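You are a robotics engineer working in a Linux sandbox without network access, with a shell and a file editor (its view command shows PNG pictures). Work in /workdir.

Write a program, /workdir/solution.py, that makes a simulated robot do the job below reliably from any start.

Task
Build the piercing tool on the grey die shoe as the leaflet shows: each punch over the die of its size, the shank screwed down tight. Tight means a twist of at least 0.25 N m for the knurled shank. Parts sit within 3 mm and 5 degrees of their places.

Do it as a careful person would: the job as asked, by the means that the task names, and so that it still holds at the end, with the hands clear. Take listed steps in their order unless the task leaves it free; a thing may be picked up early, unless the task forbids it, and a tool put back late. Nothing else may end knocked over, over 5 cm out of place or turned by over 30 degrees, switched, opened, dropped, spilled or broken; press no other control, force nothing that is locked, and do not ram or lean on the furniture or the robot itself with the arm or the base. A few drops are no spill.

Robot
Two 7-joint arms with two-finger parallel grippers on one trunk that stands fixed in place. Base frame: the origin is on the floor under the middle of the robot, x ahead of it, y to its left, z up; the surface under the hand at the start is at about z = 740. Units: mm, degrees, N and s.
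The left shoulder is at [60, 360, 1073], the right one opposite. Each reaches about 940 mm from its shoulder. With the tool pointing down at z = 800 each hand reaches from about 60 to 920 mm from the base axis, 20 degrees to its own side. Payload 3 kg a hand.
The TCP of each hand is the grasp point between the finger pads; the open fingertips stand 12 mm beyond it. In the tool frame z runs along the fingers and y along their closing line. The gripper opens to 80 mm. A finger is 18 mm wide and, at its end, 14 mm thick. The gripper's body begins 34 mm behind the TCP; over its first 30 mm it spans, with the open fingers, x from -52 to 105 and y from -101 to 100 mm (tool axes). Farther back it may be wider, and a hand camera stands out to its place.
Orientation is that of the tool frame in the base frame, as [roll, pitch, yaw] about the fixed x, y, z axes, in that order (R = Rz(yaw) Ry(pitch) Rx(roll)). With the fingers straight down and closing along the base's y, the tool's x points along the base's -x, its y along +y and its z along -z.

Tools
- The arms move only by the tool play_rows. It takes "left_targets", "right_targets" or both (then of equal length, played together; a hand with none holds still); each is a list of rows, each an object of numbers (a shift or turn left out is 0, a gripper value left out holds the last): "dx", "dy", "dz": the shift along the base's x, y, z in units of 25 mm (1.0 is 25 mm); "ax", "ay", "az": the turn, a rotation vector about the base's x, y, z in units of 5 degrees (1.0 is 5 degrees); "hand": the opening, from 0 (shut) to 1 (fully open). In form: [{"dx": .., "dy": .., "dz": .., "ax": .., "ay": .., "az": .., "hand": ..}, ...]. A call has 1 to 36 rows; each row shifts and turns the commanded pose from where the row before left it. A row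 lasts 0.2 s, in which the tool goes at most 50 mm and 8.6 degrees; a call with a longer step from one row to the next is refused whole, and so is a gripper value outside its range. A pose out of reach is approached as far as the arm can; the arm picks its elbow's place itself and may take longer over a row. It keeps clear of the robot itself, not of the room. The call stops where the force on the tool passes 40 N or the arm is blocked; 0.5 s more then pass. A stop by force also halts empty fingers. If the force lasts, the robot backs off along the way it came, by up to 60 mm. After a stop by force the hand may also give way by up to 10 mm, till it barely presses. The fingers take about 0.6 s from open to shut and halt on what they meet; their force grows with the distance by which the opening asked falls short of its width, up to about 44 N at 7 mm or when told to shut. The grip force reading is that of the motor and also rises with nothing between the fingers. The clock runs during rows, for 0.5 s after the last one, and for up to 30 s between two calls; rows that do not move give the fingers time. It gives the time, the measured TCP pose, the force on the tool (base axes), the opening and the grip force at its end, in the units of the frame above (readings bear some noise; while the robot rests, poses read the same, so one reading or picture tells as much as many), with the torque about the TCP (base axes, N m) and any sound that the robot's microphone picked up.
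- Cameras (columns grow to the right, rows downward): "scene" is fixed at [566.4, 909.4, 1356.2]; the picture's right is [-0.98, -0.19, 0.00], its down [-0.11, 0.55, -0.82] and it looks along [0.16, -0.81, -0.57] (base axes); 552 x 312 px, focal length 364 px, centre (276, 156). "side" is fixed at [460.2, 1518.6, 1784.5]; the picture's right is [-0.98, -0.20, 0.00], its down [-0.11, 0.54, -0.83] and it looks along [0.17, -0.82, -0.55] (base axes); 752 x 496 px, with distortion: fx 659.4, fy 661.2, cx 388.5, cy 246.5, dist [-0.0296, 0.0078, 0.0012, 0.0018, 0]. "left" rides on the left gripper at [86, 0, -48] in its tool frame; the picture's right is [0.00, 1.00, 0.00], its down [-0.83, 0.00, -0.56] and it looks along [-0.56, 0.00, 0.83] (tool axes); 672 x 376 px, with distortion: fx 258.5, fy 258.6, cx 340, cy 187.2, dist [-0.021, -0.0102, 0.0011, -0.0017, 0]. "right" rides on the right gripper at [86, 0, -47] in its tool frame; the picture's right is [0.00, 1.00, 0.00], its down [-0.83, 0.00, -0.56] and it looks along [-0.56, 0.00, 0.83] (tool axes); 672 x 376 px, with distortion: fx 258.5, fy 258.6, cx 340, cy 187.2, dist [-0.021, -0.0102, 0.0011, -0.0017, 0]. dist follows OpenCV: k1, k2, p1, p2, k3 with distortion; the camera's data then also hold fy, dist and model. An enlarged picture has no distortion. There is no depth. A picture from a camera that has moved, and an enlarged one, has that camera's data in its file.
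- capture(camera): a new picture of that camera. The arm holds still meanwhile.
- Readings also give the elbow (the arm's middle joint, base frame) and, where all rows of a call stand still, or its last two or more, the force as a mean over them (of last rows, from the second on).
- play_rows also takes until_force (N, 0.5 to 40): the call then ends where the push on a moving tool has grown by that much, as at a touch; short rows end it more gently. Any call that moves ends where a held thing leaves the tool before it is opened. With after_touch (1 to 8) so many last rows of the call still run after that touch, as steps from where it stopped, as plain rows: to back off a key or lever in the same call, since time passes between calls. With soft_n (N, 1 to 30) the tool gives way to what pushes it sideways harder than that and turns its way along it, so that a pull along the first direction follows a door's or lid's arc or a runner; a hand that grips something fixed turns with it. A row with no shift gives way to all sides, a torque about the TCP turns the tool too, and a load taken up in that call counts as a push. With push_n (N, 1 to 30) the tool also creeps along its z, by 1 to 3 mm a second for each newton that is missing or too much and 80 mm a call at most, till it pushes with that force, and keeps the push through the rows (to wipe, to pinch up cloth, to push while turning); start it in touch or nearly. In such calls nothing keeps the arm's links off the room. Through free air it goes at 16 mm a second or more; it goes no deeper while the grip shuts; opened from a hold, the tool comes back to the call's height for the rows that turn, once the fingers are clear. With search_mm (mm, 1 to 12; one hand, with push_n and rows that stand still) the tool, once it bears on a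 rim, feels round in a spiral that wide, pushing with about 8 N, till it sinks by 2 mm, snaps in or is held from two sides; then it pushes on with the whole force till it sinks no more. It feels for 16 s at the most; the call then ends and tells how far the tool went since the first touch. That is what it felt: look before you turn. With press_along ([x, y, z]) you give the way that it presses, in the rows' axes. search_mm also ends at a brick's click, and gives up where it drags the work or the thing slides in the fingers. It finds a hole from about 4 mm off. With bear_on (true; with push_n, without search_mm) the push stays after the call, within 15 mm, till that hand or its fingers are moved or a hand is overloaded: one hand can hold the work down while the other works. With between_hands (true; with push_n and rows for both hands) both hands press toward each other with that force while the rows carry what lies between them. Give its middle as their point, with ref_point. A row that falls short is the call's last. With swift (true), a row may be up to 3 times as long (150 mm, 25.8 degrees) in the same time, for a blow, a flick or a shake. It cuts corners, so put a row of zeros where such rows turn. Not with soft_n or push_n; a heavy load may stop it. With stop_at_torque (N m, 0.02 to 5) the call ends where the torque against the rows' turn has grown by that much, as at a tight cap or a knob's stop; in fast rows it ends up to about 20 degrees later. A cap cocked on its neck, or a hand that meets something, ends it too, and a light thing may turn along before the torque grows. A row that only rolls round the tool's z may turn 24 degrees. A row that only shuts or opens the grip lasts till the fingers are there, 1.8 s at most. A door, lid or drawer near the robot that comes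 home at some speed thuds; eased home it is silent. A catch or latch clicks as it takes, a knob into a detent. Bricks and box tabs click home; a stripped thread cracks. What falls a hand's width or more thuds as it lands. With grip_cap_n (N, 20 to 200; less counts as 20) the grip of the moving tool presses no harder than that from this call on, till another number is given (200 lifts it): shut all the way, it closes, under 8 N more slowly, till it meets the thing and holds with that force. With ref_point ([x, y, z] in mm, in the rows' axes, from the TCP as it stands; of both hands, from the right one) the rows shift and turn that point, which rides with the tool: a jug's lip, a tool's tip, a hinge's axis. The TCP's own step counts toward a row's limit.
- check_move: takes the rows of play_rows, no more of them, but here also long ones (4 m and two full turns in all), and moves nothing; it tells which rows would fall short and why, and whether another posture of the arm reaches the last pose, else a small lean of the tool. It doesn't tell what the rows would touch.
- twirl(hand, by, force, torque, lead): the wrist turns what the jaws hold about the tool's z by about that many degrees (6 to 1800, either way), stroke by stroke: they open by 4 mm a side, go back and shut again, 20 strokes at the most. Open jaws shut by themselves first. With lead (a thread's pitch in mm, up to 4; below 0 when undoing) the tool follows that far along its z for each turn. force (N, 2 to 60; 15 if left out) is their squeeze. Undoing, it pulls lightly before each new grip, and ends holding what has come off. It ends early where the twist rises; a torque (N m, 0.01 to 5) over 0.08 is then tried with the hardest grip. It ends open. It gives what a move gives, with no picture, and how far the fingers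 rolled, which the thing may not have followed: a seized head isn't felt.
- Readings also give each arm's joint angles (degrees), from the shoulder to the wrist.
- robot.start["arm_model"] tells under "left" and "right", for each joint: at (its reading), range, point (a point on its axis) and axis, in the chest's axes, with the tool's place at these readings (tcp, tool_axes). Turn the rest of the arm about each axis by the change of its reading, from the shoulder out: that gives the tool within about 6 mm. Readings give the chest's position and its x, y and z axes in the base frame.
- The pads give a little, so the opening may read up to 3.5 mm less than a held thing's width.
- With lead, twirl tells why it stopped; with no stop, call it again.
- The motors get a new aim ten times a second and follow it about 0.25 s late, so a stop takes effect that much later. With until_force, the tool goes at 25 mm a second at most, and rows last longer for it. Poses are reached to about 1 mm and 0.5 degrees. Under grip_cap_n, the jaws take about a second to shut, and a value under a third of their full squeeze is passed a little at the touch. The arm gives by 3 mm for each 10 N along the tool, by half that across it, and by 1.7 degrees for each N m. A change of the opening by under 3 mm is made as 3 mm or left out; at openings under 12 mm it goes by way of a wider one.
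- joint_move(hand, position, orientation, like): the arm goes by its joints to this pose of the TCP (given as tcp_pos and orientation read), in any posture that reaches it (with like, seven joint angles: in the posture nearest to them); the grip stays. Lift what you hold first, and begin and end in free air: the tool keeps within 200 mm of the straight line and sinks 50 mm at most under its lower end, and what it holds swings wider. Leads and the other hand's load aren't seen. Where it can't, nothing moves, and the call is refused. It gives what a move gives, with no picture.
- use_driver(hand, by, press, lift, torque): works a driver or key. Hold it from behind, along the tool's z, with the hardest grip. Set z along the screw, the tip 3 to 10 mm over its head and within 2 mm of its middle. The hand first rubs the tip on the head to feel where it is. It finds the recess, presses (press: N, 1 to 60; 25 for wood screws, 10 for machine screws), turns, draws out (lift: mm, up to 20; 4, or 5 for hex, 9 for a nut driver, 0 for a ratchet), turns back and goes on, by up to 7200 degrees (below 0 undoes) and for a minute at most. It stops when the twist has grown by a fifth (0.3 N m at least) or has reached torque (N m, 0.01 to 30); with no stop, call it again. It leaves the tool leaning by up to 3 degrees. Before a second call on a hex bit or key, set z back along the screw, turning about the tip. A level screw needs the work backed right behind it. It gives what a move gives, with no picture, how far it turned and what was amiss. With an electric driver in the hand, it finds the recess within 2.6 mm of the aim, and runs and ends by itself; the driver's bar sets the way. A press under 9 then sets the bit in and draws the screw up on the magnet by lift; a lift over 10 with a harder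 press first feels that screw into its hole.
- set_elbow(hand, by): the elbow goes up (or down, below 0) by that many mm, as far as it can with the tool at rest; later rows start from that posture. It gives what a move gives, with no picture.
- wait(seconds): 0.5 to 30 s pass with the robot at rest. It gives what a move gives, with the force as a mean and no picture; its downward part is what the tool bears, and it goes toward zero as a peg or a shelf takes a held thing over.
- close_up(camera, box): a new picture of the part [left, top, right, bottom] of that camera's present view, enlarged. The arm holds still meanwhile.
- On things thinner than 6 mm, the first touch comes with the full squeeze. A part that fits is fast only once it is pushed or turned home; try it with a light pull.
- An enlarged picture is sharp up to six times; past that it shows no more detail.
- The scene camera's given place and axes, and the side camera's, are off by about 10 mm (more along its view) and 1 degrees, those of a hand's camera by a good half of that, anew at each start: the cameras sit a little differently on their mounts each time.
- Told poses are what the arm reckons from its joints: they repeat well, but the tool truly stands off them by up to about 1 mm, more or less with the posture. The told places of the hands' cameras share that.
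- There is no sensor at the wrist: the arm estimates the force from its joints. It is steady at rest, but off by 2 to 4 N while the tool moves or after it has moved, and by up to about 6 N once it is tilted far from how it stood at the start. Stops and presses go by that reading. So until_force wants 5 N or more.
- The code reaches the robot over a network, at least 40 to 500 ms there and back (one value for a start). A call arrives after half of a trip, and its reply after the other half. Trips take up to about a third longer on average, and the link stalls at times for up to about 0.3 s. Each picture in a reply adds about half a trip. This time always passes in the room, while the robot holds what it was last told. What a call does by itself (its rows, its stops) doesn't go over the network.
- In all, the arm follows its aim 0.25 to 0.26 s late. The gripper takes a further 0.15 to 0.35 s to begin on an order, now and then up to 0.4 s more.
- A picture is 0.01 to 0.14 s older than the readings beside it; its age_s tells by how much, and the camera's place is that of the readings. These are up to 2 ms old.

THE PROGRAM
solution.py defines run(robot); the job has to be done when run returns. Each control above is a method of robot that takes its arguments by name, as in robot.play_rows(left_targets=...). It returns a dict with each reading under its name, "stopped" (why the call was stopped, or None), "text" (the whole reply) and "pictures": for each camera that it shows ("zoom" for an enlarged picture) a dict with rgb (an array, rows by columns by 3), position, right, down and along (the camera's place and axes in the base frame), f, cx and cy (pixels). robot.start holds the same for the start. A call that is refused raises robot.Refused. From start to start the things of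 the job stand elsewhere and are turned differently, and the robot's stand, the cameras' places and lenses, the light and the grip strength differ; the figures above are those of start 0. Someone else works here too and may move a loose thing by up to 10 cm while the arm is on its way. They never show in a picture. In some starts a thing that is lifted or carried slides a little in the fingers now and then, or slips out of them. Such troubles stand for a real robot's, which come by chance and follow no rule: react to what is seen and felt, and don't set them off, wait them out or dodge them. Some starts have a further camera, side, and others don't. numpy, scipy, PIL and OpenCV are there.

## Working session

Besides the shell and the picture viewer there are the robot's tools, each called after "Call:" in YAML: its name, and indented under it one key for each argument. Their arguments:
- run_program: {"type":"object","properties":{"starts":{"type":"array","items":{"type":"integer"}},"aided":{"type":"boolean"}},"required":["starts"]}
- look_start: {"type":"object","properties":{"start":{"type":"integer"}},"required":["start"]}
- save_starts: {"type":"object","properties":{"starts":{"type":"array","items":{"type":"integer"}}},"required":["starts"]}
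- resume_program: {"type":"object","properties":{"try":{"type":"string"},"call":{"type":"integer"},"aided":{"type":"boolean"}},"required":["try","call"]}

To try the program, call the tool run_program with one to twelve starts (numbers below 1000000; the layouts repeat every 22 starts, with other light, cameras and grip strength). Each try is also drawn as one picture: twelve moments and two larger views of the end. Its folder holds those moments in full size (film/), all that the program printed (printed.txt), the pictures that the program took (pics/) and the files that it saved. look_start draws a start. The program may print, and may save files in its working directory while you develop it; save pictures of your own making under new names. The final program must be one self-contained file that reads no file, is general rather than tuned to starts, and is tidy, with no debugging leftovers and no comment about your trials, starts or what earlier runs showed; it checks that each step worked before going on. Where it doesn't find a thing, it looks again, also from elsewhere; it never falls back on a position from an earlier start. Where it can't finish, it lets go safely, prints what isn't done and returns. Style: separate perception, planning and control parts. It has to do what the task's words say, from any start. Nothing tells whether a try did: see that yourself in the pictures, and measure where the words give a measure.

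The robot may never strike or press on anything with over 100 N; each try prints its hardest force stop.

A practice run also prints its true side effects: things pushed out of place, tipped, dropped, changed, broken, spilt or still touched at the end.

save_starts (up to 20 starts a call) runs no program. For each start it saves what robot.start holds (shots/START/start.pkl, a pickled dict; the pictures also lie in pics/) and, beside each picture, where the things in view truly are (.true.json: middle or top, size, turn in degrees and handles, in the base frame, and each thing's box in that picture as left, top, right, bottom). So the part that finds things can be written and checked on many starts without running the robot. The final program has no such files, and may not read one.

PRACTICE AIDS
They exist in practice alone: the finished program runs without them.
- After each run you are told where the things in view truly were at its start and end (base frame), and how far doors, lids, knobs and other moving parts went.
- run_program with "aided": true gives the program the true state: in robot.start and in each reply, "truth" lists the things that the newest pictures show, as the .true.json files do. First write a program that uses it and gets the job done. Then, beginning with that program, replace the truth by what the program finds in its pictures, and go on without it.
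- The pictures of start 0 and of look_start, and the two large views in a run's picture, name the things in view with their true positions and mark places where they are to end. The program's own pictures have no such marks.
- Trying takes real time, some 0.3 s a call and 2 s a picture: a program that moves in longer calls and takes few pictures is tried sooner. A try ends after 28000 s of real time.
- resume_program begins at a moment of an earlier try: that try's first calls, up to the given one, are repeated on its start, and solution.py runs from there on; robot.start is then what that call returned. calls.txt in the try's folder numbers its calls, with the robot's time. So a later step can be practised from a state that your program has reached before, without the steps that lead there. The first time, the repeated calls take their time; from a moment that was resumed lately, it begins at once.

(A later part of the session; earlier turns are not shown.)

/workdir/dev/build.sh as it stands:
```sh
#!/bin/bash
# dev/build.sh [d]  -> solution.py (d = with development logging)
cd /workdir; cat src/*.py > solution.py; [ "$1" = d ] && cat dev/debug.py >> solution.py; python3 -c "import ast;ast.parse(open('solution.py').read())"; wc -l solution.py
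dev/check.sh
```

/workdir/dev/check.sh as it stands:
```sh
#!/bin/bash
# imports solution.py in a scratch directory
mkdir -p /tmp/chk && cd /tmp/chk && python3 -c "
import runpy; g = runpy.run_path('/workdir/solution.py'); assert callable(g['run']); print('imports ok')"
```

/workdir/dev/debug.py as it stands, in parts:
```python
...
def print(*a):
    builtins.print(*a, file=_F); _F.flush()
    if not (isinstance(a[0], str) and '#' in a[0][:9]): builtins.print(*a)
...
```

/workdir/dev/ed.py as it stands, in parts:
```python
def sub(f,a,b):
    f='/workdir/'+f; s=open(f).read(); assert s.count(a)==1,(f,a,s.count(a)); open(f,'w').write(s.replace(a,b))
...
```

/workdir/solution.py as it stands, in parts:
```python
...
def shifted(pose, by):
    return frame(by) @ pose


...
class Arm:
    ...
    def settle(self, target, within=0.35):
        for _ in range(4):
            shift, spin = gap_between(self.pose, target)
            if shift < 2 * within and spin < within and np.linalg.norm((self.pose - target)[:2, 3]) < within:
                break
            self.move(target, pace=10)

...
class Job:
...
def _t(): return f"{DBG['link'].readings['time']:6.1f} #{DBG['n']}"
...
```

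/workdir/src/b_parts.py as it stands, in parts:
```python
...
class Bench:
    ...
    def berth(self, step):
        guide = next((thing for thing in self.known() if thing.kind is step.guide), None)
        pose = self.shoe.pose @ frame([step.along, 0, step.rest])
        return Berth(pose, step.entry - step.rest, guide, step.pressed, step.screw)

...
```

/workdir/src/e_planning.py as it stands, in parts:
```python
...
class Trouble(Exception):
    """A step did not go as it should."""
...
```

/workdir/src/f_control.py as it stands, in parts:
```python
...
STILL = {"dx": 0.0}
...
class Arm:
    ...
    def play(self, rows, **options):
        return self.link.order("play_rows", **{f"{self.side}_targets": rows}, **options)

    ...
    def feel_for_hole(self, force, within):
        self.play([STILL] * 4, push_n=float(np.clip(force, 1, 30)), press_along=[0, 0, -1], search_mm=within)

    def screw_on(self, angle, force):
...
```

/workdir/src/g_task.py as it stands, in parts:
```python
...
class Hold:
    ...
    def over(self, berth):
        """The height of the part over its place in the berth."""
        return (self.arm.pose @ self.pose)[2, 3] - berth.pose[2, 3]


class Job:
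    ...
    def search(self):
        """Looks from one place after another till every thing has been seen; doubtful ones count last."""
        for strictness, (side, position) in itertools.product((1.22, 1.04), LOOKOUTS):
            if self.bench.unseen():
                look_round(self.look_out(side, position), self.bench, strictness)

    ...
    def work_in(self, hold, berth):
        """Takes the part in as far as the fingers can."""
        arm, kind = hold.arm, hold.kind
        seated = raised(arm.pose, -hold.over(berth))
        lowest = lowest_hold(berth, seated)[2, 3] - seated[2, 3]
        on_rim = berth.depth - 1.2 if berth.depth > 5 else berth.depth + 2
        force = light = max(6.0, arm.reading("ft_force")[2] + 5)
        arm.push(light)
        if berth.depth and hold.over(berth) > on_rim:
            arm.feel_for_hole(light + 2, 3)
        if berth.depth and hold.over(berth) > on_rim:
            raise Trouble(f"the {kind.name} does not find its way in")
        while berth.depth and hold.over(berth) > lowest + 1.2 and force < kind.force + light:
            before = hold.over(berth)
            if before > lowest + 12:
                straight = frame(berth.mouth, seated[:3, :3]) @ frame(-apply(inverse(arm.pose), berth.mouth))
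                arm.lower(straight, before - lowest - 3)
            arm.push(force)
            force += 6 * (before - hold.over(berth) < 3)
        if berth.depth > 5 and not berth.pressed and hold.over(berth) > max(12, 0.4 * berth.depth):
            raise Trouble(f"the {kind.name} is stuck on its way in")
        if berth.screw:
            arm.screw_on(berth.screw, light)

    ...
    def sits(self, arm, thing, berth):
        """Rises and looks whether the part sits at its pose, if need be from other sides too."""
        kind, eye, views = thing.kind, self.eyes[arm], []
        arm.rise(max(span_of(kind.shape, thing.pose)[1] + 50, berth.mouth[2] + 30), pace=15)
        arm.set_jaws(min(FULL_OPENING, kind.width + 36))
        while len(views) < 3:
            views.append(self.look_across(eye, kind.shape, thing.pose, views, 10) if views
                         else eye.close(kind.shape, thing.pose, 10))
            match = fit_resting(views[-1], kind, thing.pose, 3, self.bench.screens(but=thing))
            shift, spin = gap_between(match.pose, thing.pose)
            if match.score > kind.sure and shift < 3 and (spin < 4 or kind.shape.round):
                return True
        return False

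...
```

```bash
cd /workdir; for s in 12 3; do echo == $s; n=$(grep -n "does not sit" runs/068_start$s/log.txt | head -1 | cut -d: -f1); m=$(grep -n "held large die" runs/068_start$s/log.txt | head -1 | cut -d: -f1); sed -n "$m,$((n+5))p" runs/068_start$s/log.txt | grep -v "travel" | cut -c1-150 | head -32; done
```

```text
== 12
 163.7 #95   held large die button 0.70 n116 [790.07  15.55 787.58] d[ 0.44 -0.21  0.6 ] y5.4 l0.0 err[-0.93 -0.45  0.58] tilt0
 163.7 #96   guide die shoe 0.66 n356 [789.33  29.87 740.16] d[0.09 0.05 0.14] y-90.0 l0.4
 168.8 #100   settle l [788.7  14.6 789.3] h160 t7.5 r0.2 F[0.8 0.1 0.1] w21.1 off [-0.02 -0.34  0.56]
 169.8 #101   settle l [780.6  14.7 789.6] h161 t7.5 r0.2 F[ 0.1 -1.   0.1] w21.1 off [-0.1  0.1  0.3]
 171.9 #102   push 6 l [781.4  14.1 786.4] h161 t7.4 r0.3 F[ 0.5 -0.2  4.6] w21.1
 171.9 #103   ! ['the left tool went since the first touch: [-3.8, -5.6, -2.7]']
 188.7 #103   FEEL l [777.7   8.6 783.7] h160 t7.6 r0.2 F[1.3 0.  6.3] w21.0 None
 190.8 #104   push 6 l [776.8   8.7 783.9] h161 t7.7 r0.2 F[-0.3 -0.8  6.2] w21.0
 192.9 #105   push 12 l [777.    8.6 783.9] h161 t7.9 r0.2 F[-0.6 -0.7 11.6] w21.0
 194.9 #106   push 18 l [777.1   8.3 782.7] h161 t8.2 r0.2 F[ 0.3 -1.1 17.2] w21.1
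 197.0 #107   push 24 l [777.5   8.6 779.1] h161 t8.3 r0.0 F[-0.7  0.2 24.2] w21.2
 199.1 #108   push 1 l [774.8   9.6 779.2] h161 t8.0 r0.0 F[0.2 0.3 0.7] w21.2
 206.4 #114   settle l [796.   12.8 796.8] h161 t8.1 r-0.0 F[ 0.9 -0.6  0.5] w0.0 off [-0.12  0.3   0.65]
 210.6 #115   push 10 l [796.3  13.1 778.9] h162 t8.4 r-0.4 F[-0.3 -3.  11.2] w0.0
 211.7 #116   proud -0.3
 214.9 #119   fit large die button 0.33 n117 [790.25  14.35 751.23] d[ 0.99 -0.47  1.22] y-89.9 l0.2 err[ 18.27   3.33 -14.77] tilt0
 221.1 #121   fit large die button 0.29 n117 [789.2   15.21 750.86] d[-0.06  0.39  0.85] y-89.9 l0.2 err[ 17.19   4.24 -15.14] tilt0
 225.9 #123   fit large die button 0.28 n108 [788.92  13.56 750.17] d[-0.34 -1.26  0.16] y-89.9 l0.0 err[ 16.92   2.56 -15.83] tilt0
 225.9 #123 SEATS 1 False
Trying again to fit the large die button: the large die button does not sit in its place.
 233.5 #127   in hole None
 233.5 #127   hole large die button 0.33 n119 [788.18  15.07 752.19] d[-1.08  0.24  2.18] y-89.9 l1.3 err[ 16.08   4.22 -13.81] tilt0
 233.5 #127   hole large die button 0.31 n115 [789.79  14.08 749.71] d[ 0.53 -0.74 -0.3 ] y-89.9 l0.9 err[ 17.78   2.96 -16.29] tilt0
== 3
 200.3 #102   held large die button 0.60 n114 [789.3  115.08 786.43] d[-0.41  0.15  0.33] y10.7 l0.6 err[0.33 0.01 0.43] tilt1
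 200.3 #103   guide die shoe 0.65 n393 [789.88 129.76 740.34] d[-0.01  0.17  0.48] y-90.0 l0.5
 202.9 #104   settle l [790.  114.4 788.1] h-20 t-0.6 r-0.4 F[-1.8 -1.2 -0.2] w20.9 off [-0.28 -0.17  0.14]
 207.9 #108   settle l [781.9 113.9 787.9] h-20 t-0.6 r-0.4 F[-0.8  1.   1. ] w20.9 off [-0.1 -0.5 -0.2]
 210.1 #109   push 6 l [782.2 114.6 785.3] h-20 t-0.8 r-0.4 F[-2.5 -0.1  5.8] w20.9
 210.1 #110   ! ['the left tool went since the first touch: [-0.7, 3.1, -1.6]']
 227.2 #110   FEEL l [781.5 117.4 783.9] h-20 t-0.9 r-0.4 F[-1.9 -0.7  7.1] w20.9 None
 229.4 #111   push 6 l [781.7 117.5 783.9] h-20 t-0.8 r-0.4 F[-1.3 -0.1  5.4] w20.9
 231.7 #112   push 12 l [781.9 117.5 783.7] h-20 t-1.0 r-0.4 F[-1.3  0.3 11. ] w20.9
 234.0 #113   push 18 l [782.2 117.4 781.2] h-20 t-1.3 r-0.4 F[-1.7  0.6 18.4] w20.9
 236.2 #114   push 24 l [782.2 117.5 778.3] h-20 t-1.6 r-0.0 F[-2.1  0.5 24.1] w21.3
 238.4 #115   push 1 l [779.4 118.1 779.2] h-20 t-1.2 r1.1 F[ 0.2 -1.1  0.5] w21.3
 248.0 #122   settle l [790.3 113.6 794.7] h-20 t-0.2 r0.1 F[ 0.5 -2.4  1.6] w0.0 off [ 0.39 -0.99 -0.16]
 251.7 #123   push 10 l [792.  113.3 793.9] h-20 t-0.8 r-0.6 F[ 1.8 -1.7 10.6] w0.0
 255.3 #124   push 20 l [805.3 108.6 778. ] h-20 t-1.0 r0.1 F[ 1.  -1.7 16.3] w0.0
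 256.5 #125   proud 0.1
 260.2 #128   fit large die button 0.21 n117 [785.7  116.15 750.04] d[-4.22  1.56  0.18] y-89.9 l0.0 err[ -4.3    1.15 -12.96] tilt87
 267.6 #130   fit large die button 0.31 n115 [793.98 113.5  749.48] d[ 4.07 -1.09 -0.38] y-89.9 l0.1 err[  3.98  -1.5  -13.52] tilt87
 277.7 #133   fit large die button 0.28 n116 [790.77 113.77 749.93] d[ 0.86 -0.82  0.07] y-89.9 l0.1 err[  0.77  -1.24 -13.07] tilt87
 277.7 #133 SEATS 1 False
Trying again to fit the large die button: the large die button does not sit in its place.
 294.9 #138   in hole None
 294.9 #138   hole large die button 0.00 n0 [789.91 114.59 749.86] d[0. 0. 0.] y-89.9 l0.0 err[ -0.09  -0.41 -13.14] tilt87
 294.9 #138   hole large die button 0.16 n69 [789.18 115.03 748.56] d[-0.74  0.44 -1.3 ] y-89.9 l0.1 err[ -0.84   0.02 -14.44] tilt87
```

```bash
cd /workdir; for s in 226 5; do echo == $s; m=$(grep -n "held small punch" runs/068_start$s/log.txt | head -1 | cut -d: -f1); sed -n "$m,$((m+16))p" runs/068_start$s/log.txt | grep -v "travel" | cut -c1-150; done
```

```text
== 226
1128.7 #552   held small punch 0.60 n79 [789.78 145.72 846.02] d[ 0.19  0.03 -1.26] y-65.5 l0.4 err[-0.48 -0.3  -0.98] tilt1
1128.7 #553   guide top plate 0.69 n234 [789.39 129.41 812.25] d[-0.12 -0.07  0.58] y-90.4 l0.1 err[-0.61  0.4   0.25] tilt0
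1134.3 #557   settle r [788.6 143.4 898.8] h-140 t38.0 r0.2 F[-2.4  1.9 -0.6] w11.9 off [-1.05 -0.37  0.06]
1139.0 #561   settle r [781.2 143.2 899. ] h-140 t38.0 r0.2 F[-3.1  1.7 -1.5] w11.9 off [ 0.6 -0.2  0.2]
1141.1 #562   push 6 r [781.7 143.3 896. ] h-140 t38.2 r0.2 F[-4.9  0.9  5.5] w11.9
1141.1 #563   ! ['the right tool went since the first touch: [3.4, -0.8, -1.8]']
1158.0 #563   FEEL r [785.4 142.5 894.2] h-141 t38.5 r0.2 F[-1.8  3.9  8. ] w11.9 None
1158.0 #564   ! ["stopped in row 5 (right hand): the force on the tool changed by as much as was asked; the commanded pose now lies on the row's line,
1159.8 #564   lower r [785.7 142.6 894. ] h-139 t37.6 r0.4 F[-1.1  3.2  1.5] w11.9
1161.9 #565   push 6 r [785.4 142.3 894.3] h-139 t37.7 r0.4 F[-0.7  3.2  5.9] w11.9
1161.9 #566   ! ["stopped in row 5 (right hand): the force on the tool changed by as much as was asked; the commanded pose now lies on the row's line,
1163.7 #566   lower r [785.3 142.1 894.2] h-140 t37.9 r0.2 F[-0.4  2.7  2. ] w11.9
1165.8 #567   push 12 r [785.6 142.  894.2] h-140 t38.6 r0.1 F[-0.9  3.9 11.7] w11.9
1168.0 #568   push 1 r [785.3 141.5 895.6] h-140 t38.0 r0.2 F[-1.9  2.5  1. ] w11.9
1173.7 #572   settle r [789.1 144.2 868.2] h-140 t37.5 r-0.1 F[-1.5  2.3  0.3] w0.0 off [-0.35 -0.17 -0.47]
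1177.2 #573   push 10 r [789.8 144.7 842.9] h-140 t37.9 r0.3 F[-2.6  1.8  9.6] w0.0
1178.4 #574   proud -8.8
== 5
1137.9 #556   held small punch 0.65 n89 [791.56 144.54 848.92] d[-0.01 -0.23  0.24] y-64.9 l1.0 err[-0.8   0.01 -0.08] tilt1
1137.9 #557   guide top plate 0.73 n237 [789.64 130.54 813.13] d[-0.4   0.6   1.38] y-90.2 l0.1 err[-0.36  0.53  1.13] tilt0
1140.0 #558   settle r [789.7 144.7 896.5] h-140 t38.0 r-0.8 F[-1.2 -2.7  0.2] w11.9 off [-0.26  0.22 -0.41]
1144.4 #562   settle r [782.  145.  896.8] h-140 t38.0 r-0.8 F[-1.4 -2.  -0.6] w11.9 off [0.3 0.3 0.3]
1146.5 #563   push 6 r [781.6 145.1 894.5] h-140 t38.3 r-0.8 F[-2.3 -1.2  5.3] w11.9
1146.5 #564   ! ['the right tool went since the first touch: [2.9, 0.5, -2.8]']
1163.4 #564   FEEL r [784.7 145.6 892. ] h-140 t38.4 r-0.9 F[-2.3 -0.4  7.9] w11.9 None
1163.4 #565   ! ["stopped in row 5 (right hand): the force on the tool changed by as much as was asked; the commanded pose now lies on the row's line,
1165.1 #565   lower r [785.2 145.  891.2] h-140 t38.1 r-0.6 F[-1.3 -2.4 -0.7] w11.9
1167.2 #566   push 6 r [785.2 144.7 891.1] h-140 t38.1 r-0.3 F[-0.7 -2.   5.3] w11.9
1167.2 #567   ! ["stopped in row 5 (right hand): the force on the tool changed by as much as was asked; the commanded pose now lies on the row's line,
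1168.9 #567   lower r [785.1 144.8 890.8] h-140 t37.6 r-1.1 F[-1.2 -2.2  0.1] w11.9
1171.0 #568   push 12 r [786.2 144.9 890.7] h-140 t38.3 r-1.0 F[-1.6 -2.4 11.9] w11.9
1173.1 #569   push 1 r [785.  144.2 890.6] h-140 t37.6 r-1.0 F[-1.4 -1.7  0.8] w11.9
1178.5 #573   settle r [789.4 144.8 867.8] h-140 t37.7 r0.4 F[-1.  -1.9  0. ] w0.0 off [-0.58 -0.01 -0.95]
1182.0 #574   push 10 r [790.  145.1 842.7] h-140 t38.1 r-0.1 F[-1.2 -2.5  9.7] w0.0
1183.2 #575   proud -9.0
```

```bash
cd /workdir; python3 - <<'E'
import glob,re,collections,numpy as np
seat=collections.defaultdict(list); feel=[]
for f in sorted(glob.glob('runs/0[2-9]*/log.txt')):
    L=open(f).read().split('\n'); kind=None
    for i,l in enumerate(L):
        m=re.search(r'PLAN (.*) (left|right) cost',l)
        if m: kind=m.group(1)
        if ' FEEL ' in l:
            went=re.search(r'first touch: (\[.*?\])',L[i-1]); nxt=' '.join(x for x in L[i:i+40] if x.startswith(('Aim','Try')))[:45]
            feel.append((f[5:-8],kind,re.search(r' w([0-9.]+) ',l).group(1),went and went.group(1),re.split(r' w[0-9.]+ ',l)[1].split('): ')[-1][:22],nxt))
        if ' proud ' in l and i+1<len(L):
            m=re.search(r'fit (.*? (?:button|punch)) ([0-9.]+) ',L[i+1])
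            if m: seat[m.group(1)].append((float(m.group(2)),f[5:-8]))
print(collections.Counter((x[1],x[4]) for x in feel if not x[0].startswith('068')))
for x in feel:
    if not x[4].startswith('it sank') and not x[0].startswith('068') or x[0].startswith('068') and x[4]!='None': print(*x)
for k,v in seat.items(): print(k,len(v),np.percentile([a for a,_ in v],[5,50]),sorted(v)[:7])
E
grep -n "def overlook" -A14 src/c_vision.py; grep -h " FEEL " runs/0[56]*/log.txt | sed 's/.*hand): //' | grep -v None | sort | uniq -c
```

```text
Counter({('small die button', 'it sank and bears agai'): 34, ('large die button', 'it sank and bears agai'): 32, ('small die button', 'None'): 4, ('guide pillar', 'None'): 4, ('large punch', 'it sank and bears agai'): 2, ('die spring', 'it sank and bears agai'): 1, (None, 'it sank and bears agai'): 1, ('stripper plate', 'it sank and bears agai'): 1, ('small punch', 'it sank and bears agai'): 1, ('large die button', 'None'): 1, ('guide pillar', 'it sank and bears agai'): 1})
029_start17 small die button 0.0 [-2.8, -0.2, 0.3] None Trying again to fit the small die button: the
029_start17 small die button 0.0 [5.1, 4.2, -4.9] None Trying again to fit the small die button: the
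033_start3 guide pillar 15.6 [-1.7, -1.3, -1.7] None Aiming again: the guide pillar does not find 
033_start3 guide pillar 15.6 [0.3, -2.2, -1.4] None Aiming again: the guide pillar does not find 
033_start3 guide pillar 15.6 [0.4, 1.5, -1.4] None Trying again to fit the guide pillar: the gui
034_start7 large die button 0.0 [-9.7, 3.1, -1.1] None 
045_start100 small die button 0.0 [-1.3, 2.4, -6.0] None 
061_start17 small die button 0.0 [2.9, 2.1, -6.0] None 
067_start12 guide pillar 15.7 [-1.6, 2.3, -2.6] None Aiming again: the guide pillar is stuck on it
068_start5 large die button 20.5 [-0.7, -0.4, -4.6] it sank and bears agai Trying again to fit the large die button: the
068_start5 small die button 16.8 [-1.3, -0.2, -3.2] it sank and bears agai Trying again to fit the small die button: the
068_start5 die spring 28.1 [6.1, -0.4, -57.9] it sank and bears agai Trying again to fit the die spring: the die s
large die button 117 [0.548 0.69 ] [(0.21, '068_start3'), (0.33, '068_start12'), (0.5, '033_start6'), (0.52, '034_start6'), (0.54, '047_start72'), (0.54, '065_start226'), (0.55, '068_start226')]
small die button 114 [0.5995 0.69  ] [(0.54, '054_start5'), (0.54, '061_start13'), (0.57, '033_start2'), (0.57, '063_start21'), (0.58, '034_start2'), (0.58, '045_start60'), (0.61, '045_start63')]
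large punch 97 [0.568 0.66 ] [(0.15, '068_start5'), (0.51, '061_start6'), (0.53, '054_start1'), (0.54, '034_start1'), (0.56, '033_start1'), (0.57, '063_start36'), (0.58, '034_start6')]
small punch 95 [0.59 0.71] [(0.18, '068_start226'), (0.18, '068_start5'), (0.56, '061_start15'), (0.57, '029_start15'), (0.59, '047_start70'), (0.59, '063_start36'), (0.6, '054_start19')]
50:    def overlook(self, bodies):
51-        """Makes the view blind to all edges on and within the outlines of these bodies and the fingers."""
52-        pixels = np.stack(np.meshgrid(*(np.arange(2, side, 4) for side in self.size)), -1)
53-        rays = np.dstack([(pixels - self.centre) / self.focal, np.ones(pixels.shape[:2])])
54-        ends = apply(self.pose, 700 * rays.reshape(-1, 3))
55-        free = self.sees(ends, bodies).reshape(pixels.shape[:2]).astype(np.float32)
56-        self._heeded = cv2.resize(cv2.erode(free, np.ones((3, 3))), tuple(self.size))[..., None]
57-        self._slopes, self.screens = {}, []
58-        return self
59-
60-    def colours(self, points):
61-        return sample(self.rgb, self.project(points)).astype(np.float32)
62-
63-    def slopes(self, blur):
64-        """The structure tensor (xx, xy, yy) of the colours, in units of the picture's grain."""
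     22 it sank and bears again, or is held from two sides; the commanded pose is now the measured one
```

```bash
cd /workdir; grep -h " hole .* button" runs/067_*/log.txt runs/068_start{5,226}/log.txt | awk '{print $7}' | xargs; python3 - <<'E'
exec(open('/workdir/dev/ed.py').read())
sub('src/f_control.py','''        self.play([STILL] * 4, push_n=float(np.clip(force, 1, 30)), press_along=[0, 0, -1], search_mm=within)
''','''        """Feels round in a spiral while it pushes down; tells whether the tool sank into a hole."""
        reply = self.play([STILL] * 4, push_n=float(np.clip(force, 1, 30)), press_along=[0, 0, -1], search_mm=within)
        return "sank" in (reply["stopped"] or "")
''')
sub('src/g_task.py','''            arm.feel_for_hole(light + 2, 3)
        if berth.depth and hold.over(berth) > on_rim:
            raise Trouble(f"the {kind.name} does not find its way in")
''','''            if not arm.feel_for_hole(light + 2, 3) or hold.over(berth) > on_rim:
                raise Trouble(f"the {kind.name} does not find its way in")
''')
sub('src/g_task.py','if berth.depth > 5 and not berth.pressed and hold.over(berth) > max(12, 0.4 * berth.depth):',
 'if berth.depth > 5 and hold.over(berth) > lowest + max(12, 0.4 * berth.depth):')
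sub('src/g_task.py','''        """Rises and looks whether the part sits at its pose, if need be from other sides too."""
        kind, eye, views = thing.kind, self.eyes[arm], []
''','''        """Rises and looks whether the part sits at its pose, if need be from other sides too.

        More has to show of a part that is pressed in, since its empty hole looks somewhat like it.
        """
        kind, eye, views = thing.kind, self.eyes[arm], []
        sure = kind.sure * (1.25 if berth.pressed else 1)
''')
sub('src/g_task.py','if match.score > kind.sure and shift < 3 and','if match.score > sure and shift < 3 and')
E
sed -n '/def insert/,/def seats/p' src/g_task.py; awk 'length>120' src/*.py
```

```text
0.83 0.75 0.71 0.82 0.78 0.77 0.77 0.76 0.69 0.80 0.91 0.77 0.77 0.77 0.76 0.71 0.79 0.76 0.83 0.75
    def insert(self, hold, berth):
        """Works the part in, eases the push off in any case, and lets go if the part is in."""
        try:
            self.work_in(hold, berth)
        finally:
            hold.arm.push(1)
        hold.arm.set_jaws(hold.width + RELEASE)

    def work_in(self, hold, berth):
        """Takes the part in as far as the fingers can."""
        arm, kind = hold.arm, hold.kind
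        seated = raised(arm.pose, -hold.over(berth))
        lowest = lowest_hold(berth, seated)[2, 3] - seated[2, 3]
        on_rim = berth.depth - 1.2 if berth.depth > 5 else berth.depth + 2
        force = light = max(6.0, arm.reading("ft_force")[2] + 5)
        arm.push(light)
        if berth.depth and hold.over(berth) > on_rim:
            if not arm.feel_for_hole(light + 2, 3) or hold.over(berth) > on_rim:
                raise Trouble(f"the {kind.name} does not find its way in")
        while berth.depth and hold.over(berth) > lowest + 1.2 and force < kind.force + light:
            before = hold.over(berth)
            if before > lowest + 12:
                straight = frame(berth.mouth, seated[:3, :3]) @ frame(-apply(inverse(arm.pose), berth.mouth))
                arm.lower(straight, before - lowest - 3)
            arm.push(force)
            force += 6 * (before - hold.over(berth) < 3)
        if berth.depth > 5 and hold.over(berth) > lowest + max(12, 0.4 * berth.depth):
            raise Trouble(f"the {kind.name} is stuck on its way in")
        if berth.screw:
            arm.screw_on(berth.screw, light)

    def seats(self, arm, thing, berth):
```

```bash
cd /workdir; python3 - <<'E'
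import glob,re,collections
S=collections.defaultdict(list)
for f in sorted(glob.glob('runs/0[4-9]*/log.txt')):
    L=open(f).read().split('\n')
    for i,l in enumerate(L):
        if '  in hole [' in l:
            m=[re.search(r'hole (.*?) ([0-9]\.[0-9]+) n',x) for x in L[i+1:i+3]]
            if all(m): S[m[0].group(1)].append((round((float(m[0].group(2))+float(m[1].group(2)))/2,2),f[5:-8]))
for k,v in S.items(): print(k,len(v),sorted(v)[:3])
E
dev/build.sh d; cat >> solution.py <<'E'
import random
_work, _count = Job.work_in, {}
def _astray(job, hold, berth):
    k = _count[hold.thing, 1] = _count.get((hold.thing, 1), 0) + 1
    if k == 1 and berth.depth:
        r, a = random.choice([2.5, 4, 6, 8]), random.uniform(0, 6.28)
        print(_t(), 'ASTRAY', hold.kind.name, r, round(a, 1))
        hold.arm.settle(shifted(hold.arm.pose, r * np.array([math.cos(a), math.sin(a), 0])))
    _work(job, hold, berth)
Job.work_in = _astray
E
```

```text
shank 8 [(0.55, '067_start3'), (0.57, '045_start61'), (0.57, '054_start1')]
guide pillar 14 [(0.52, '063_start36'), (0.56, '047_start71'), (0.59, '067_start3')]
large punch 4 [(0.69, '061_start15'), (0.72, '068_start226'), (0.73, '067_start226')]
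small punch 3 [(0.73, '063_start36'), (0.77, '067_start226'), (0.8, '067_start3')]
large die button 5 [(0.74, '067_start3'), (0.77, '068_start5'), (0.78, '067_start226')]
small die button 5 [(0.73, '068_start5'), (0.76, '067_start12'), (0.77, '067_start226')]
stripper plate 4 [(0.65, '068_start5'), (0.68, '068_start226'), (0.69, '067_start226')]
die spring 8 [(0.62, '068_start226'), (0.74, '068_start5'), (0.75, '067_start3')]
top plate 4 [(0.71, '068_start5'), (0.72, '068_start226'), (0.73, '067_start226')]
2220 solution.py
imports ok
```

Call:
run_program:
  starts: [226,12,3,5,7,9]
  aided: true

```text
start 226: the program ran to its end; ended at 979 s after 485 calls; force stops 0; side effects: none; picture: runs/069_start226/film.png
truly, at the start (base frame, mm): stripper plate middle [670.0, 391.0, 747.0], turned -71.0 degrees; top plate middle [771.0, 313.0, 748.0], turned -90.0 degrees; guide pillar middle [820.0, -60.0, 790.0], turned -90.0 degrees; small die button middle [663.0, -88.0, 748.0], turned -124.0 degrees; blue die spring middle [845.0, 270.0, 756.0], turned -54.0 degrees; small punch middle [820.0, -160.0, 777.0], turned -90.0 degrees; guide pillar middle [820.0, -110.0, 790.0], turned -90.0 degrees; large die button middle [770.0, -109.0, 748.0], turned -116.0 degrees; blue die spring middle [840.0, 454.0, 756.0], turned -72.0 degrees; large punch middle [820.0, -210.0, 777.0], turned -90.0 degrees; knurled shank middle [700.0, -180.0, 772.0], turned -90.0 degrees
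truly, at the end (base frame, mm): stripper plate middle [790.0, 130.0, 773.0], turned -91.0 degrees; top plate middle [790.0, 130.0, 820.0], turned -92.0 degrees; guide pillar middle [791.0, 179.0, 792.0], turned -60.0 degrees; small die button middle [790.0, 145.0, 758.0], turned -105.0 degrees; blue die spring middle [791.0, 180.0, 796.0], turned -79.0 degrees; small punch middle [791.0, 145.0, 804.0], turned -59.0 degrees; guide pillar middle [789.0, 80.0, 792.0], turned -76.0 degrees; large die button middle [790.0, 115.0, 758.0], turned -93.0 degrees; blue die spring middle [789.0, 80.0, 796.0], turned -101.0 degrees; large punch middle [790.0, 115.0, 804.0], turned -72.0 degrees; knurled shank middle [790.0, 130.0, 847.0], turned -105.0 degrees
Trying again to tighten the shank: the shank took only 0.17 N m.
The shank is tightened with 0.61 N m.
The piercing tool is built and its shank is tight.

start 12: the program ran to its end; ended at 1356 s after 830 calls; force stops 0; side effects: none; picture: runs/069_start12/film.png
truly, at the start (base frame, mm): stripper plate middle [648.0, 279.0, 747.0], turned -79.0 degrees; top plate middle [754.0, 204.0, 748.0], turned -77.0 degrees; guide pillar middle [820.0, -160.0, 790.0], turned -90.0 degrees; small die button middle [635.0, -10.0, 748.0], turned -123.0 degrees; blue die spring middle [843.0, 183.0, 756.0], turned -64.0 degrees; small punch middle [820.0, -260.0, 777.0], turned -90.0 degrees; guide pillar middle [820.0, -210.0, 790.0], turned -90.0 degrees; large die button middle [644.0, -57.0, 748.0], turned -110.0 degrees; blue die spring middle [921.0, 219.0, 756.0], turned -70.0 degrees; large punch middle [820.0, -310.0, 777.0], turned -90.0 degrees; knurled shank middle [700.0, -280.0,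 772.0], turned -90.0 degrees
truly, at the end (base frame, mm): stripper plate middle [790.0, 30.0, 773.0], turned -90.0 degrees; top plate middle [791.0, 31.0, 820.0], turned -90.0 degrees; guide pillar middle [791.0, -20.0, 792.0], turned -76.0 degrees; small die button middle [790.0, 45.0, 758.0], turned -120.0 degrees; blue die spring middle [791.0, -20.0, 796.0], turned -110.0 degrees; small punch middle [820.0, -260.0, 777.0], turned -90.0 degrees; guide pillar middle [791.0, 80.0, 792.0], turned -71.0 degrees; large die button middle [790.0, 15.0, 758.0], turned -97.0 degrees; blue die spring middle [791.0, 81.0, 796.0], turned -81.0 degrees; large punch middle [818.0, 27.0, 834.0], turned -68.0 degrees; knurled shank middle [700.0, -280.0, 772.0], turned -90.0 degrees
Aiming again: the guide pillar does not find its way in.
Aiming again: the large punch does not find its way in.
Trying again to fit the large punch: the large punch does not sit in its place.
Trying again to fit the large punch: no hand can take the large punch.
Trying again to fit the large punch: the large punch is nowhere to be seen.
Trying again to fit the large punch: the large punch is nowhere to be seen.
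Trying again to fit the large punch: no hand can take the large punch.
Trying again to fit the large punch: no hand can take the large punch.
Trying again to fit the large punch: the large punch is nowhere to be seen.
Trying again to fit the large punch: no hand can take the large punch.
Trying again to fit the large punch: the large punch is nowhere to be seen.
Stopped: the large punch is nowhere to be seen. Not done: fit the large punch, fit the small punch, fit the shank, tighten the shank.

start 3: the program ran to its end; ended at 1188 s after 536 calls; force stops 0; side effects: none; picture: runs/069_start3/film.png
truly, at the start (base frame, mm): stripper plate middle [617.0, 345.0, 747.0], turned -68.0 degrees; top plate middle [729.0, 333.0, 748.0], turned -112.0 degrees; guide pillar middle [820.0, -60.0, 790.0], turned -90.0 degrees; small die button middle [721.0, 54.0, 748.0], turned -84.0 degrees; blue die spring middle [865.0, 316.0, 756.0], turned -56.0 degrees; small punch middle [820.0, -160.0, 777.0], turned -90.0 degrees; guide pillar middle [820.0, -110.0, 790.0], turned -90.0 degrees; large die button middle [698.0, -16.0, 748.0], turned -90.0 degrees; blue die spring middle [824.0, 434.0, 756.0], turned -64.0 degrees; large punch middle [820.0, -210.0, 777.0], turned -90.0 degrees; knurled shank middle [700.0, -180.0, 772.0], turned -90.0 degrees
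truly, at the end (base frame, mm): stripper plate middle [790.0, 130.0, 773.0], turned -90.0 degrees; top plate middle [789.0, 130.0, 820.0], turned -90.0 degrees; guide pillar middle [790.0, 180.0, 792.0], turned -76.0 degrees; small die button middle [790.0, 145.0, 758.0], turned -78.0 degrees; blue die spring middle [790.0, 180.0, 796.0], turned -87.0 degrees; small punch middle [861.0, -4.0, 745.0], turned 147.0 degrees; guide pillar middle [790.0, 80.0, 792.0], turned -74.0 degrees; large die button middle [790.0, 115.0, 758.0], turned -80.0 degrees; blue die spring middle [790.0, 81.0, 796.0], turned -102.0 degrees; large punch middle [790.0, 115.0, 804.0], turned -68.0 degrees; knurled shank middle [700.0, -180.0, 772.0], turned -90.0 degrees
Aiming again: the small die button does not find its way in.
Aiming again: the guide pillar does not find its way in.
Aiming again: the stripper plate is stuck on its way in.
Aiming again: the stripper plate cannot be brought to its place as it is held.
Trying again to fit the stripper plate: the stripper plate cannot be brought to its place as it is held.
Trying again to fit the die spring: the left arm was stopped: stopped in row 5 (left hand): the held thing left the tool; the commanded pose is now the measured one.
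Trying again to fit the die spring: the left arm was stopped: stopped in row 4 (left hand): the held thing left the tool; the commanded pose is now the measured one.
Aiming again: the die spring does not find its way in.
Aiming again: the top plate does not find its way in.
Aiming again: the large punch does not find its way in.
Trying again to fit the small punch: the right arm was stopped: stopped in row 5 (right hand): the held thing left the tool; the commanded pose is now the measured one.
Trying again to fit the small punch: the right arm was stopped: stopped in row 11 (right hand): the held thing left the tool; the commanded pose is now the measured one.
Trying again to fit the small punch: no hand can take the small punch.
Trying again to fit the small punch: no hand can take the small punch.
Trying again to fit the small punch: no hand can take the small punch.
Trying again to fit the small punch: no hand can take the small punch.
Trying again to fit the small punch: no hand can take the small punch.
Trying again to fit the small punch: no hand can take the small punch.
Trying again to fit the small punch: no hand can take the small punch.
Stopped: no hand can take the small punch. Not done: fit the small punch, fit the shank, tighten the shank.

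start 5: the program ran to its end; ended at 1029 s after 530 calls; force stops 0; side effects: none; picture: runs/069_start5/film.png
truly, at the start (base frame, mm): stripper plate middle [675.0, 410.0, 747.0], turned -80.0 degrees; top plate middle [702.0, 250.0, 748.0], turned -57.0 degrees; guide pillar middle [820.0, -60.0, 790.0], turned -90.0 degrees; small die button middle [613.0, -23.0, 748.0], turned -102.0 degrees; blue die spring middle [827.0, 318.0, 756.0], turned -75.0 degrees; small punch middle [820.0, -160.0, 777.0], turned -90.0 degrees; guide pillar middle [820.0, -110.0, 790.0], turned -90.0 degrees; large die button middle [585.0, 22.0, 748.0], turned -96.0 degrees; blue die spring middle [750.0, 441.0, 756.0], turned -112.0 degrees; large punch middle [820.0, -210.0, 777.0], turned -90.0 degrees; knurled shank middle [700.0, -180.0, 772.0], turned -90.0 degrees
truly, at the end (base frame, mm): stripper plate middle [790.0, 129.0, 773.0], turned -91.0 degrees; top plate middle [790.0, 129.0, 820.0], turned -92.0 degrees; guide pillar middle [791.0, 180.0, 792.0], turned -80.0 degrees; small die button middle [790.0, 145.0, 758.0], turned -87.0 degrees; blue die spring middle [791.0, 179.0, 796.0], turned -90.0 degrees; small punch middle [791.0, 145.0, 804.0], turned -58.0 degrees; guide pillar middle [789.0, 80.0, 792.0], turned -81.0 degrees; large die button middle [790.0, 115.0, 758.0], turned -81.0 degrees; blue die spring middle [789.0, 79.0, 796.0], turned -136.0 degrees; large punch middle [789.0, 115.0, 804.0], turned -81.0 degrees; knurled shank middle [790.0, 129.0, 847.0], turned -23.0 degrees
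Aiming again: the large die button does not find its way in.
Aiming again: the guide pillar does not find its way in.
Aiming again: the guide pillar does not find its way in.
Aiming again: the stripper plate does not find its way in.
Aiming again: the die spring is stuck on its way in.
Aiming again: the large punch does not find its way in.
The shank is tightened with 0.51 N m.
The piercing tool is built and its shank is tight.

start 7: the program ran to its end; ended at 1057 s after 584 calls; force stops 0; side effects: none; picture: runs/069_start7/film.png
truly, at the start (base frame, mm): stripper plate middle [654.0, 273.0, 747.0], turned -89.0 degrees; top plate middle [769.0, 418.0, 748.0], turned -109.0 degrees; guide pillar middle [820.0, -60.0, 790.0], turned -90.0 degrees; small die button middle [765.0, -25.0, 748.0], turned -101.0 degrees; blue die spring middle [814.0, 276.0, 756.0], turned -100.0 degrees; small punch middle [820.0, -160.0, 777.0], turned -90.0 degrees; guide pillar middle [820.0, -110.0, 790.0], turned -90.0 degrees; large die button middle [667.0, -66.0, 748.0], turned -93.0 degrees; blue die spring middle [862.0, 382.0, 756.0], turned -74.0 degrees; large punch middle [820.0, -210.0, 777.0], turned -90.0 degrees; knurled shank middle [700.0, -180.0, 772.0], turned -90.0 degrees
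truly, at the end (base frame, mm): stripper plate middle [790.0, 130.0, 773.0], turned -91.0 degrees; top plate middle [790.0, 130.0, 820.0], turned -92.0 degrees; guide pillar middle [791.0, 180.0, 792.0], turned -59.0 degrees; small die button middle [790.0, 145.0, 758.0], turned -120.0 degrees; blue die spring middle [791.0, 180.0, 796.0], turned -28.0 degrees; small punch middle [791.0, 145.0, 804.0], turned -59.0 degrees; guide pillar middle [789.0, 80.0, 792.0], turned -73.0 degrees; large die button middle [790.0, 115.0, 758.0], turned -78.0 degrees; blue die spring middle [789.0, 80.0, 796.0], turned -67.0 degrees; large punch middle [789.0, 115.0, 804.0], turned -82.0 degrees; knurled shank middle [790.0, 130.0, 847.0], turned -28.0 degrees
Aiming again: the small die button does not find its way in.
Trying again to fit the die spring: the left arm was stopped: stopped in row 4 (left hand): the held thing left the tool; the commanded pose is now the measured one.
Trying again to fit the die spring: the left arm was stopped: stopped in row 5 (left hand): the held thing left the tool; the commanded pose is now the measured one.
Aiming again: the top plate does not find its way in.
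Aiming again: the large punch does not find its way in.
Aiming again: the small punch does not find its way in.
The shank is tightened with 0.57 N m.
The piercing tool is built and its shank is tight.

start 9: the program ran to its end; ended at 1208 s after 578 calls; force stops 0; side effects: none; picture: runs/069_start9/film.png
truly, at the start (base frame, mm): stripper plate middle [599.0, 323.0, 747.0], turned -91.0 degrees; top plate middle [739.0, 289.0, 748.0], turned -122.0 degrees; guide pillar middle [820.0, -60.0, 790.0], turned -90.0 degrees; small die button middle [710.0, 85.0, 748.0], turned -101.0 degrees; blue die spring middle [854.0, 305.0, 756.0], turned -126.0 degrees; small punch middle [820.0, -160.0, 777.0], turned -90.0 degrees; guide pillar middle [820.0, -110.0, 790.0], turned -90.0 degrees; large die button middle [737.0, -8.0, 748.0], turned -59.0 degrees; blue die spring middle [800.0, 429.0, 756.0], turned -64.0 degrees; large punch middle [820.0, -210.0, 777.0], turned -90.0 degrees; knurled shank middle [700.0, -180.0, 772.0], turned -90.0 degrees
truly, at the end (base frame, mm): stripper plate middle [790.0, 130.0, 773.0], turned -91.0 degrees; top plate middle [790.0, 130.0, 820.0], turned -92.0 degrees; guide pillar middle [791.0, 180.0, 792.0], turned -74.0 degrees; small die button middle [790.0, 145.0, 758.0], turned -95.0 degrees; blue die spring middle [791.0, 180.0, 796.0], turned -142.0 degrees; small punch middle [791.0, 145.0, 804.0], turned -58.0 degrees; guide pillar middle [789.0, 80.0, 792.0], turned -82.0 degrees; large die button middle [790.0, 115.0, 758.0], turned -51.0 degrees; blue die spring middle [789.0, 80.0, 796.0], turned -94.0 degrees; large punch middle [789.0, 115.0, 804.0], turned -59.0 degrees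; knurled shank middle [790.0, 130.0, 847.0], turned -85.0 degrees
Trying again to fit the small die button: the small die button is not where it was.
Aiming again: the guide pillar does not find its way in.
Aiming again: the stripper plate does not find its way in.
Trying again to fit the die spring: the left arm was stopped: stopped in row 5 (left hand): the held thing left the tool; the commanded pose is now the measured one.
Aiming again: the top plate does not find its way in.
Aiming again: the large punch does not find its way in.
Aiming again: the small punch does not find its way in.
Trying again to fit the shank: the shank does not sit in its place.
The shank is tightened with 0.57 N m.
The piercing tool is built and its shank is tight.
```

```bash
cd /workdir; m=$(grep -n "ASTRAY large punch" runs/069_start12/log.txt | head -1 | cut -d: -f1); sed -n "$m,$((m+22))p" runs/069_start12/log.txt | grep -v "travel" | cut -c1-150; echo; n=$(grep -n "row 11" runs/069_start3/log.txt | head -1 | cut -d: -f1); sed -n "$((n-2)),$((n))p" runs/069_start3/log.txt | cut -c1-150; grep "RECOVER small punch" runs/069_start3/log.txt | cut -c1-120 | head -4
```

```text
 581.2 #326 ASTRAY large punch 2.5 4.5
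 585.5 #330   settle r [787.9  12.9 897.4] h-140 t7.8 r0.9 F[ 0.2 -0.8 -1.1] w16.0 off [-0.46  0.34 -0.2 ]
 587.6 #331   push 6 r [788.6  13.4 895.3] h-140 t7.9 r1.3 F[0.1 0.1 5.5] w16.2
 587.6 #332   ! ['the right tool went since the first touch: [0.2, 2.7, -4.2]']
 604.4 #332   FEEL r [788.7  16.2 891. ] h-141 t7.6 r1.5 F[-1.1 -1.6  6.9] w16.2 None
 606.5 #333   push 1 r [787.5  16.2 891.1] h-140 t8.0 r1.3 F[ 1.3 -1.  -1.2] w16.2
Aiming again: the large punch does not find its way in.
 609.6 #336   held large punch 0.36 n136 [767.52  -3.78 855.  ] d[-21.69 -18.88   6.87] y-44.2 l24.6 err[-12.03  -9.85   0.  ] tilt4
 612.5 #338   held large punch 0.33 n138 [791.06  14.05 848.31] d[1.5  0.59 0.24] y-53.7 l1.1 err[-11.53  -6.12  -5.69] tilt22
 612.5 #339   guide top plate 0.69 n344 [788.96  29.65 812.84] d[-0.24 -0.11  0.84] y-89.5 l0.0 err[-0.04 -0.36  0.84] tilt0
 617.7 #343   settle r [789.7  16.4 897.5] h-150 t30.9 r-0.1 F[ 0.  -0.1 -0.6] w16.2 off [0.28 0.5  0.35]
 619.8 #344   push 6 r [790.2  16.4 888.4] h-150 t30.7 r-0.4 F[-0.5 -0.4  3.9] w16.2
 619.8 #345   ! ["stopped in row 5 (right hand): the force on the tool changed by as much as was asked; the commanded pose now lies on the row's line,
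 621.5 #345   lower r [789.9  16.1 886.5] h-150 t30.7 r-0.1 F[-0.3 -0.5 -0.1] w16.2
 623.5 #346   push 6 r [789.6  16.8 876.9] h-149 t30.5 r-0.3 F[0.5 0.2 1.7] w16.2
 626.2 #347   lower r [788.5  17.1 845.5] h-149 t30.9 r0.2 F[ 0.9 -1.1  2.5] w16.2
 628.2 #348   push 6 r [788.9  16.8 843.7] h-150 t31.2 r0.1 F[ 0.5 -1.2  5.9] w16.2
 630.3 #349   push 1 r [788.9  16.9 845.9] h-150 t31.0 r0.2 F[ 0.7 -0.6  0.1] w16.2
 635.8 #353   settle r [790.5  15.3 868.8] h-150 t31.7 r0.2 F[-0.2 -0.3  1.5] w0.0 off [ 0.04 -0.17 -0.13]
 639.3 #354   push 10 r [790.   14.7 857.8] h-150 t31.0 r-0.5 F[-3.3 -1.5  9.9] w0.0
 639.3 #355   ! ['the right tool went since the first touch: [-4.0, -8.2, -5.8]']

 981.9 #467   fit small punch 0.69 n71 [ 819.34 -159.98  744.49] d[-0.27 -0.03  0.52] y81.0 l0.6 err[-0.54 -0.28  0.49] tilt1
 981.9 #467   took r [ 819.3 -160.2  810.4] h-165 t38.0 r0.1 F[-1.2  1.9  1. ] w12.2 grip 22.9 held [-40.94  -0.62  52.11]
 984.4 #469   ! ['heard: thud', 'stopped in row 11 (right hand): the held thing left the tool; the commanded pose is now the measured one']
 964.2 #459 RECOVER small punch 0.00 [ 819.83 -159.65  776.97] b-72 l0 err[-0.17  0.35 -0.03] tilt0
1017.9 #483 RECOVER small punch 0.00 [861.93  -3.58 745.42] b53 l88 err[0.93 0.42 0.42] tilt87
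1043.8 #491 RECOVER small punch 0.00 [861.72  -3.34 745.42] b54 l88 err[0.72 0.66 0.42] tilt87
1069.8 #500 RECOVER small punch 0.00 [861.58  -3.46 745.42] b53 l88 err[0.58 0.54 0.42] tilt87
```

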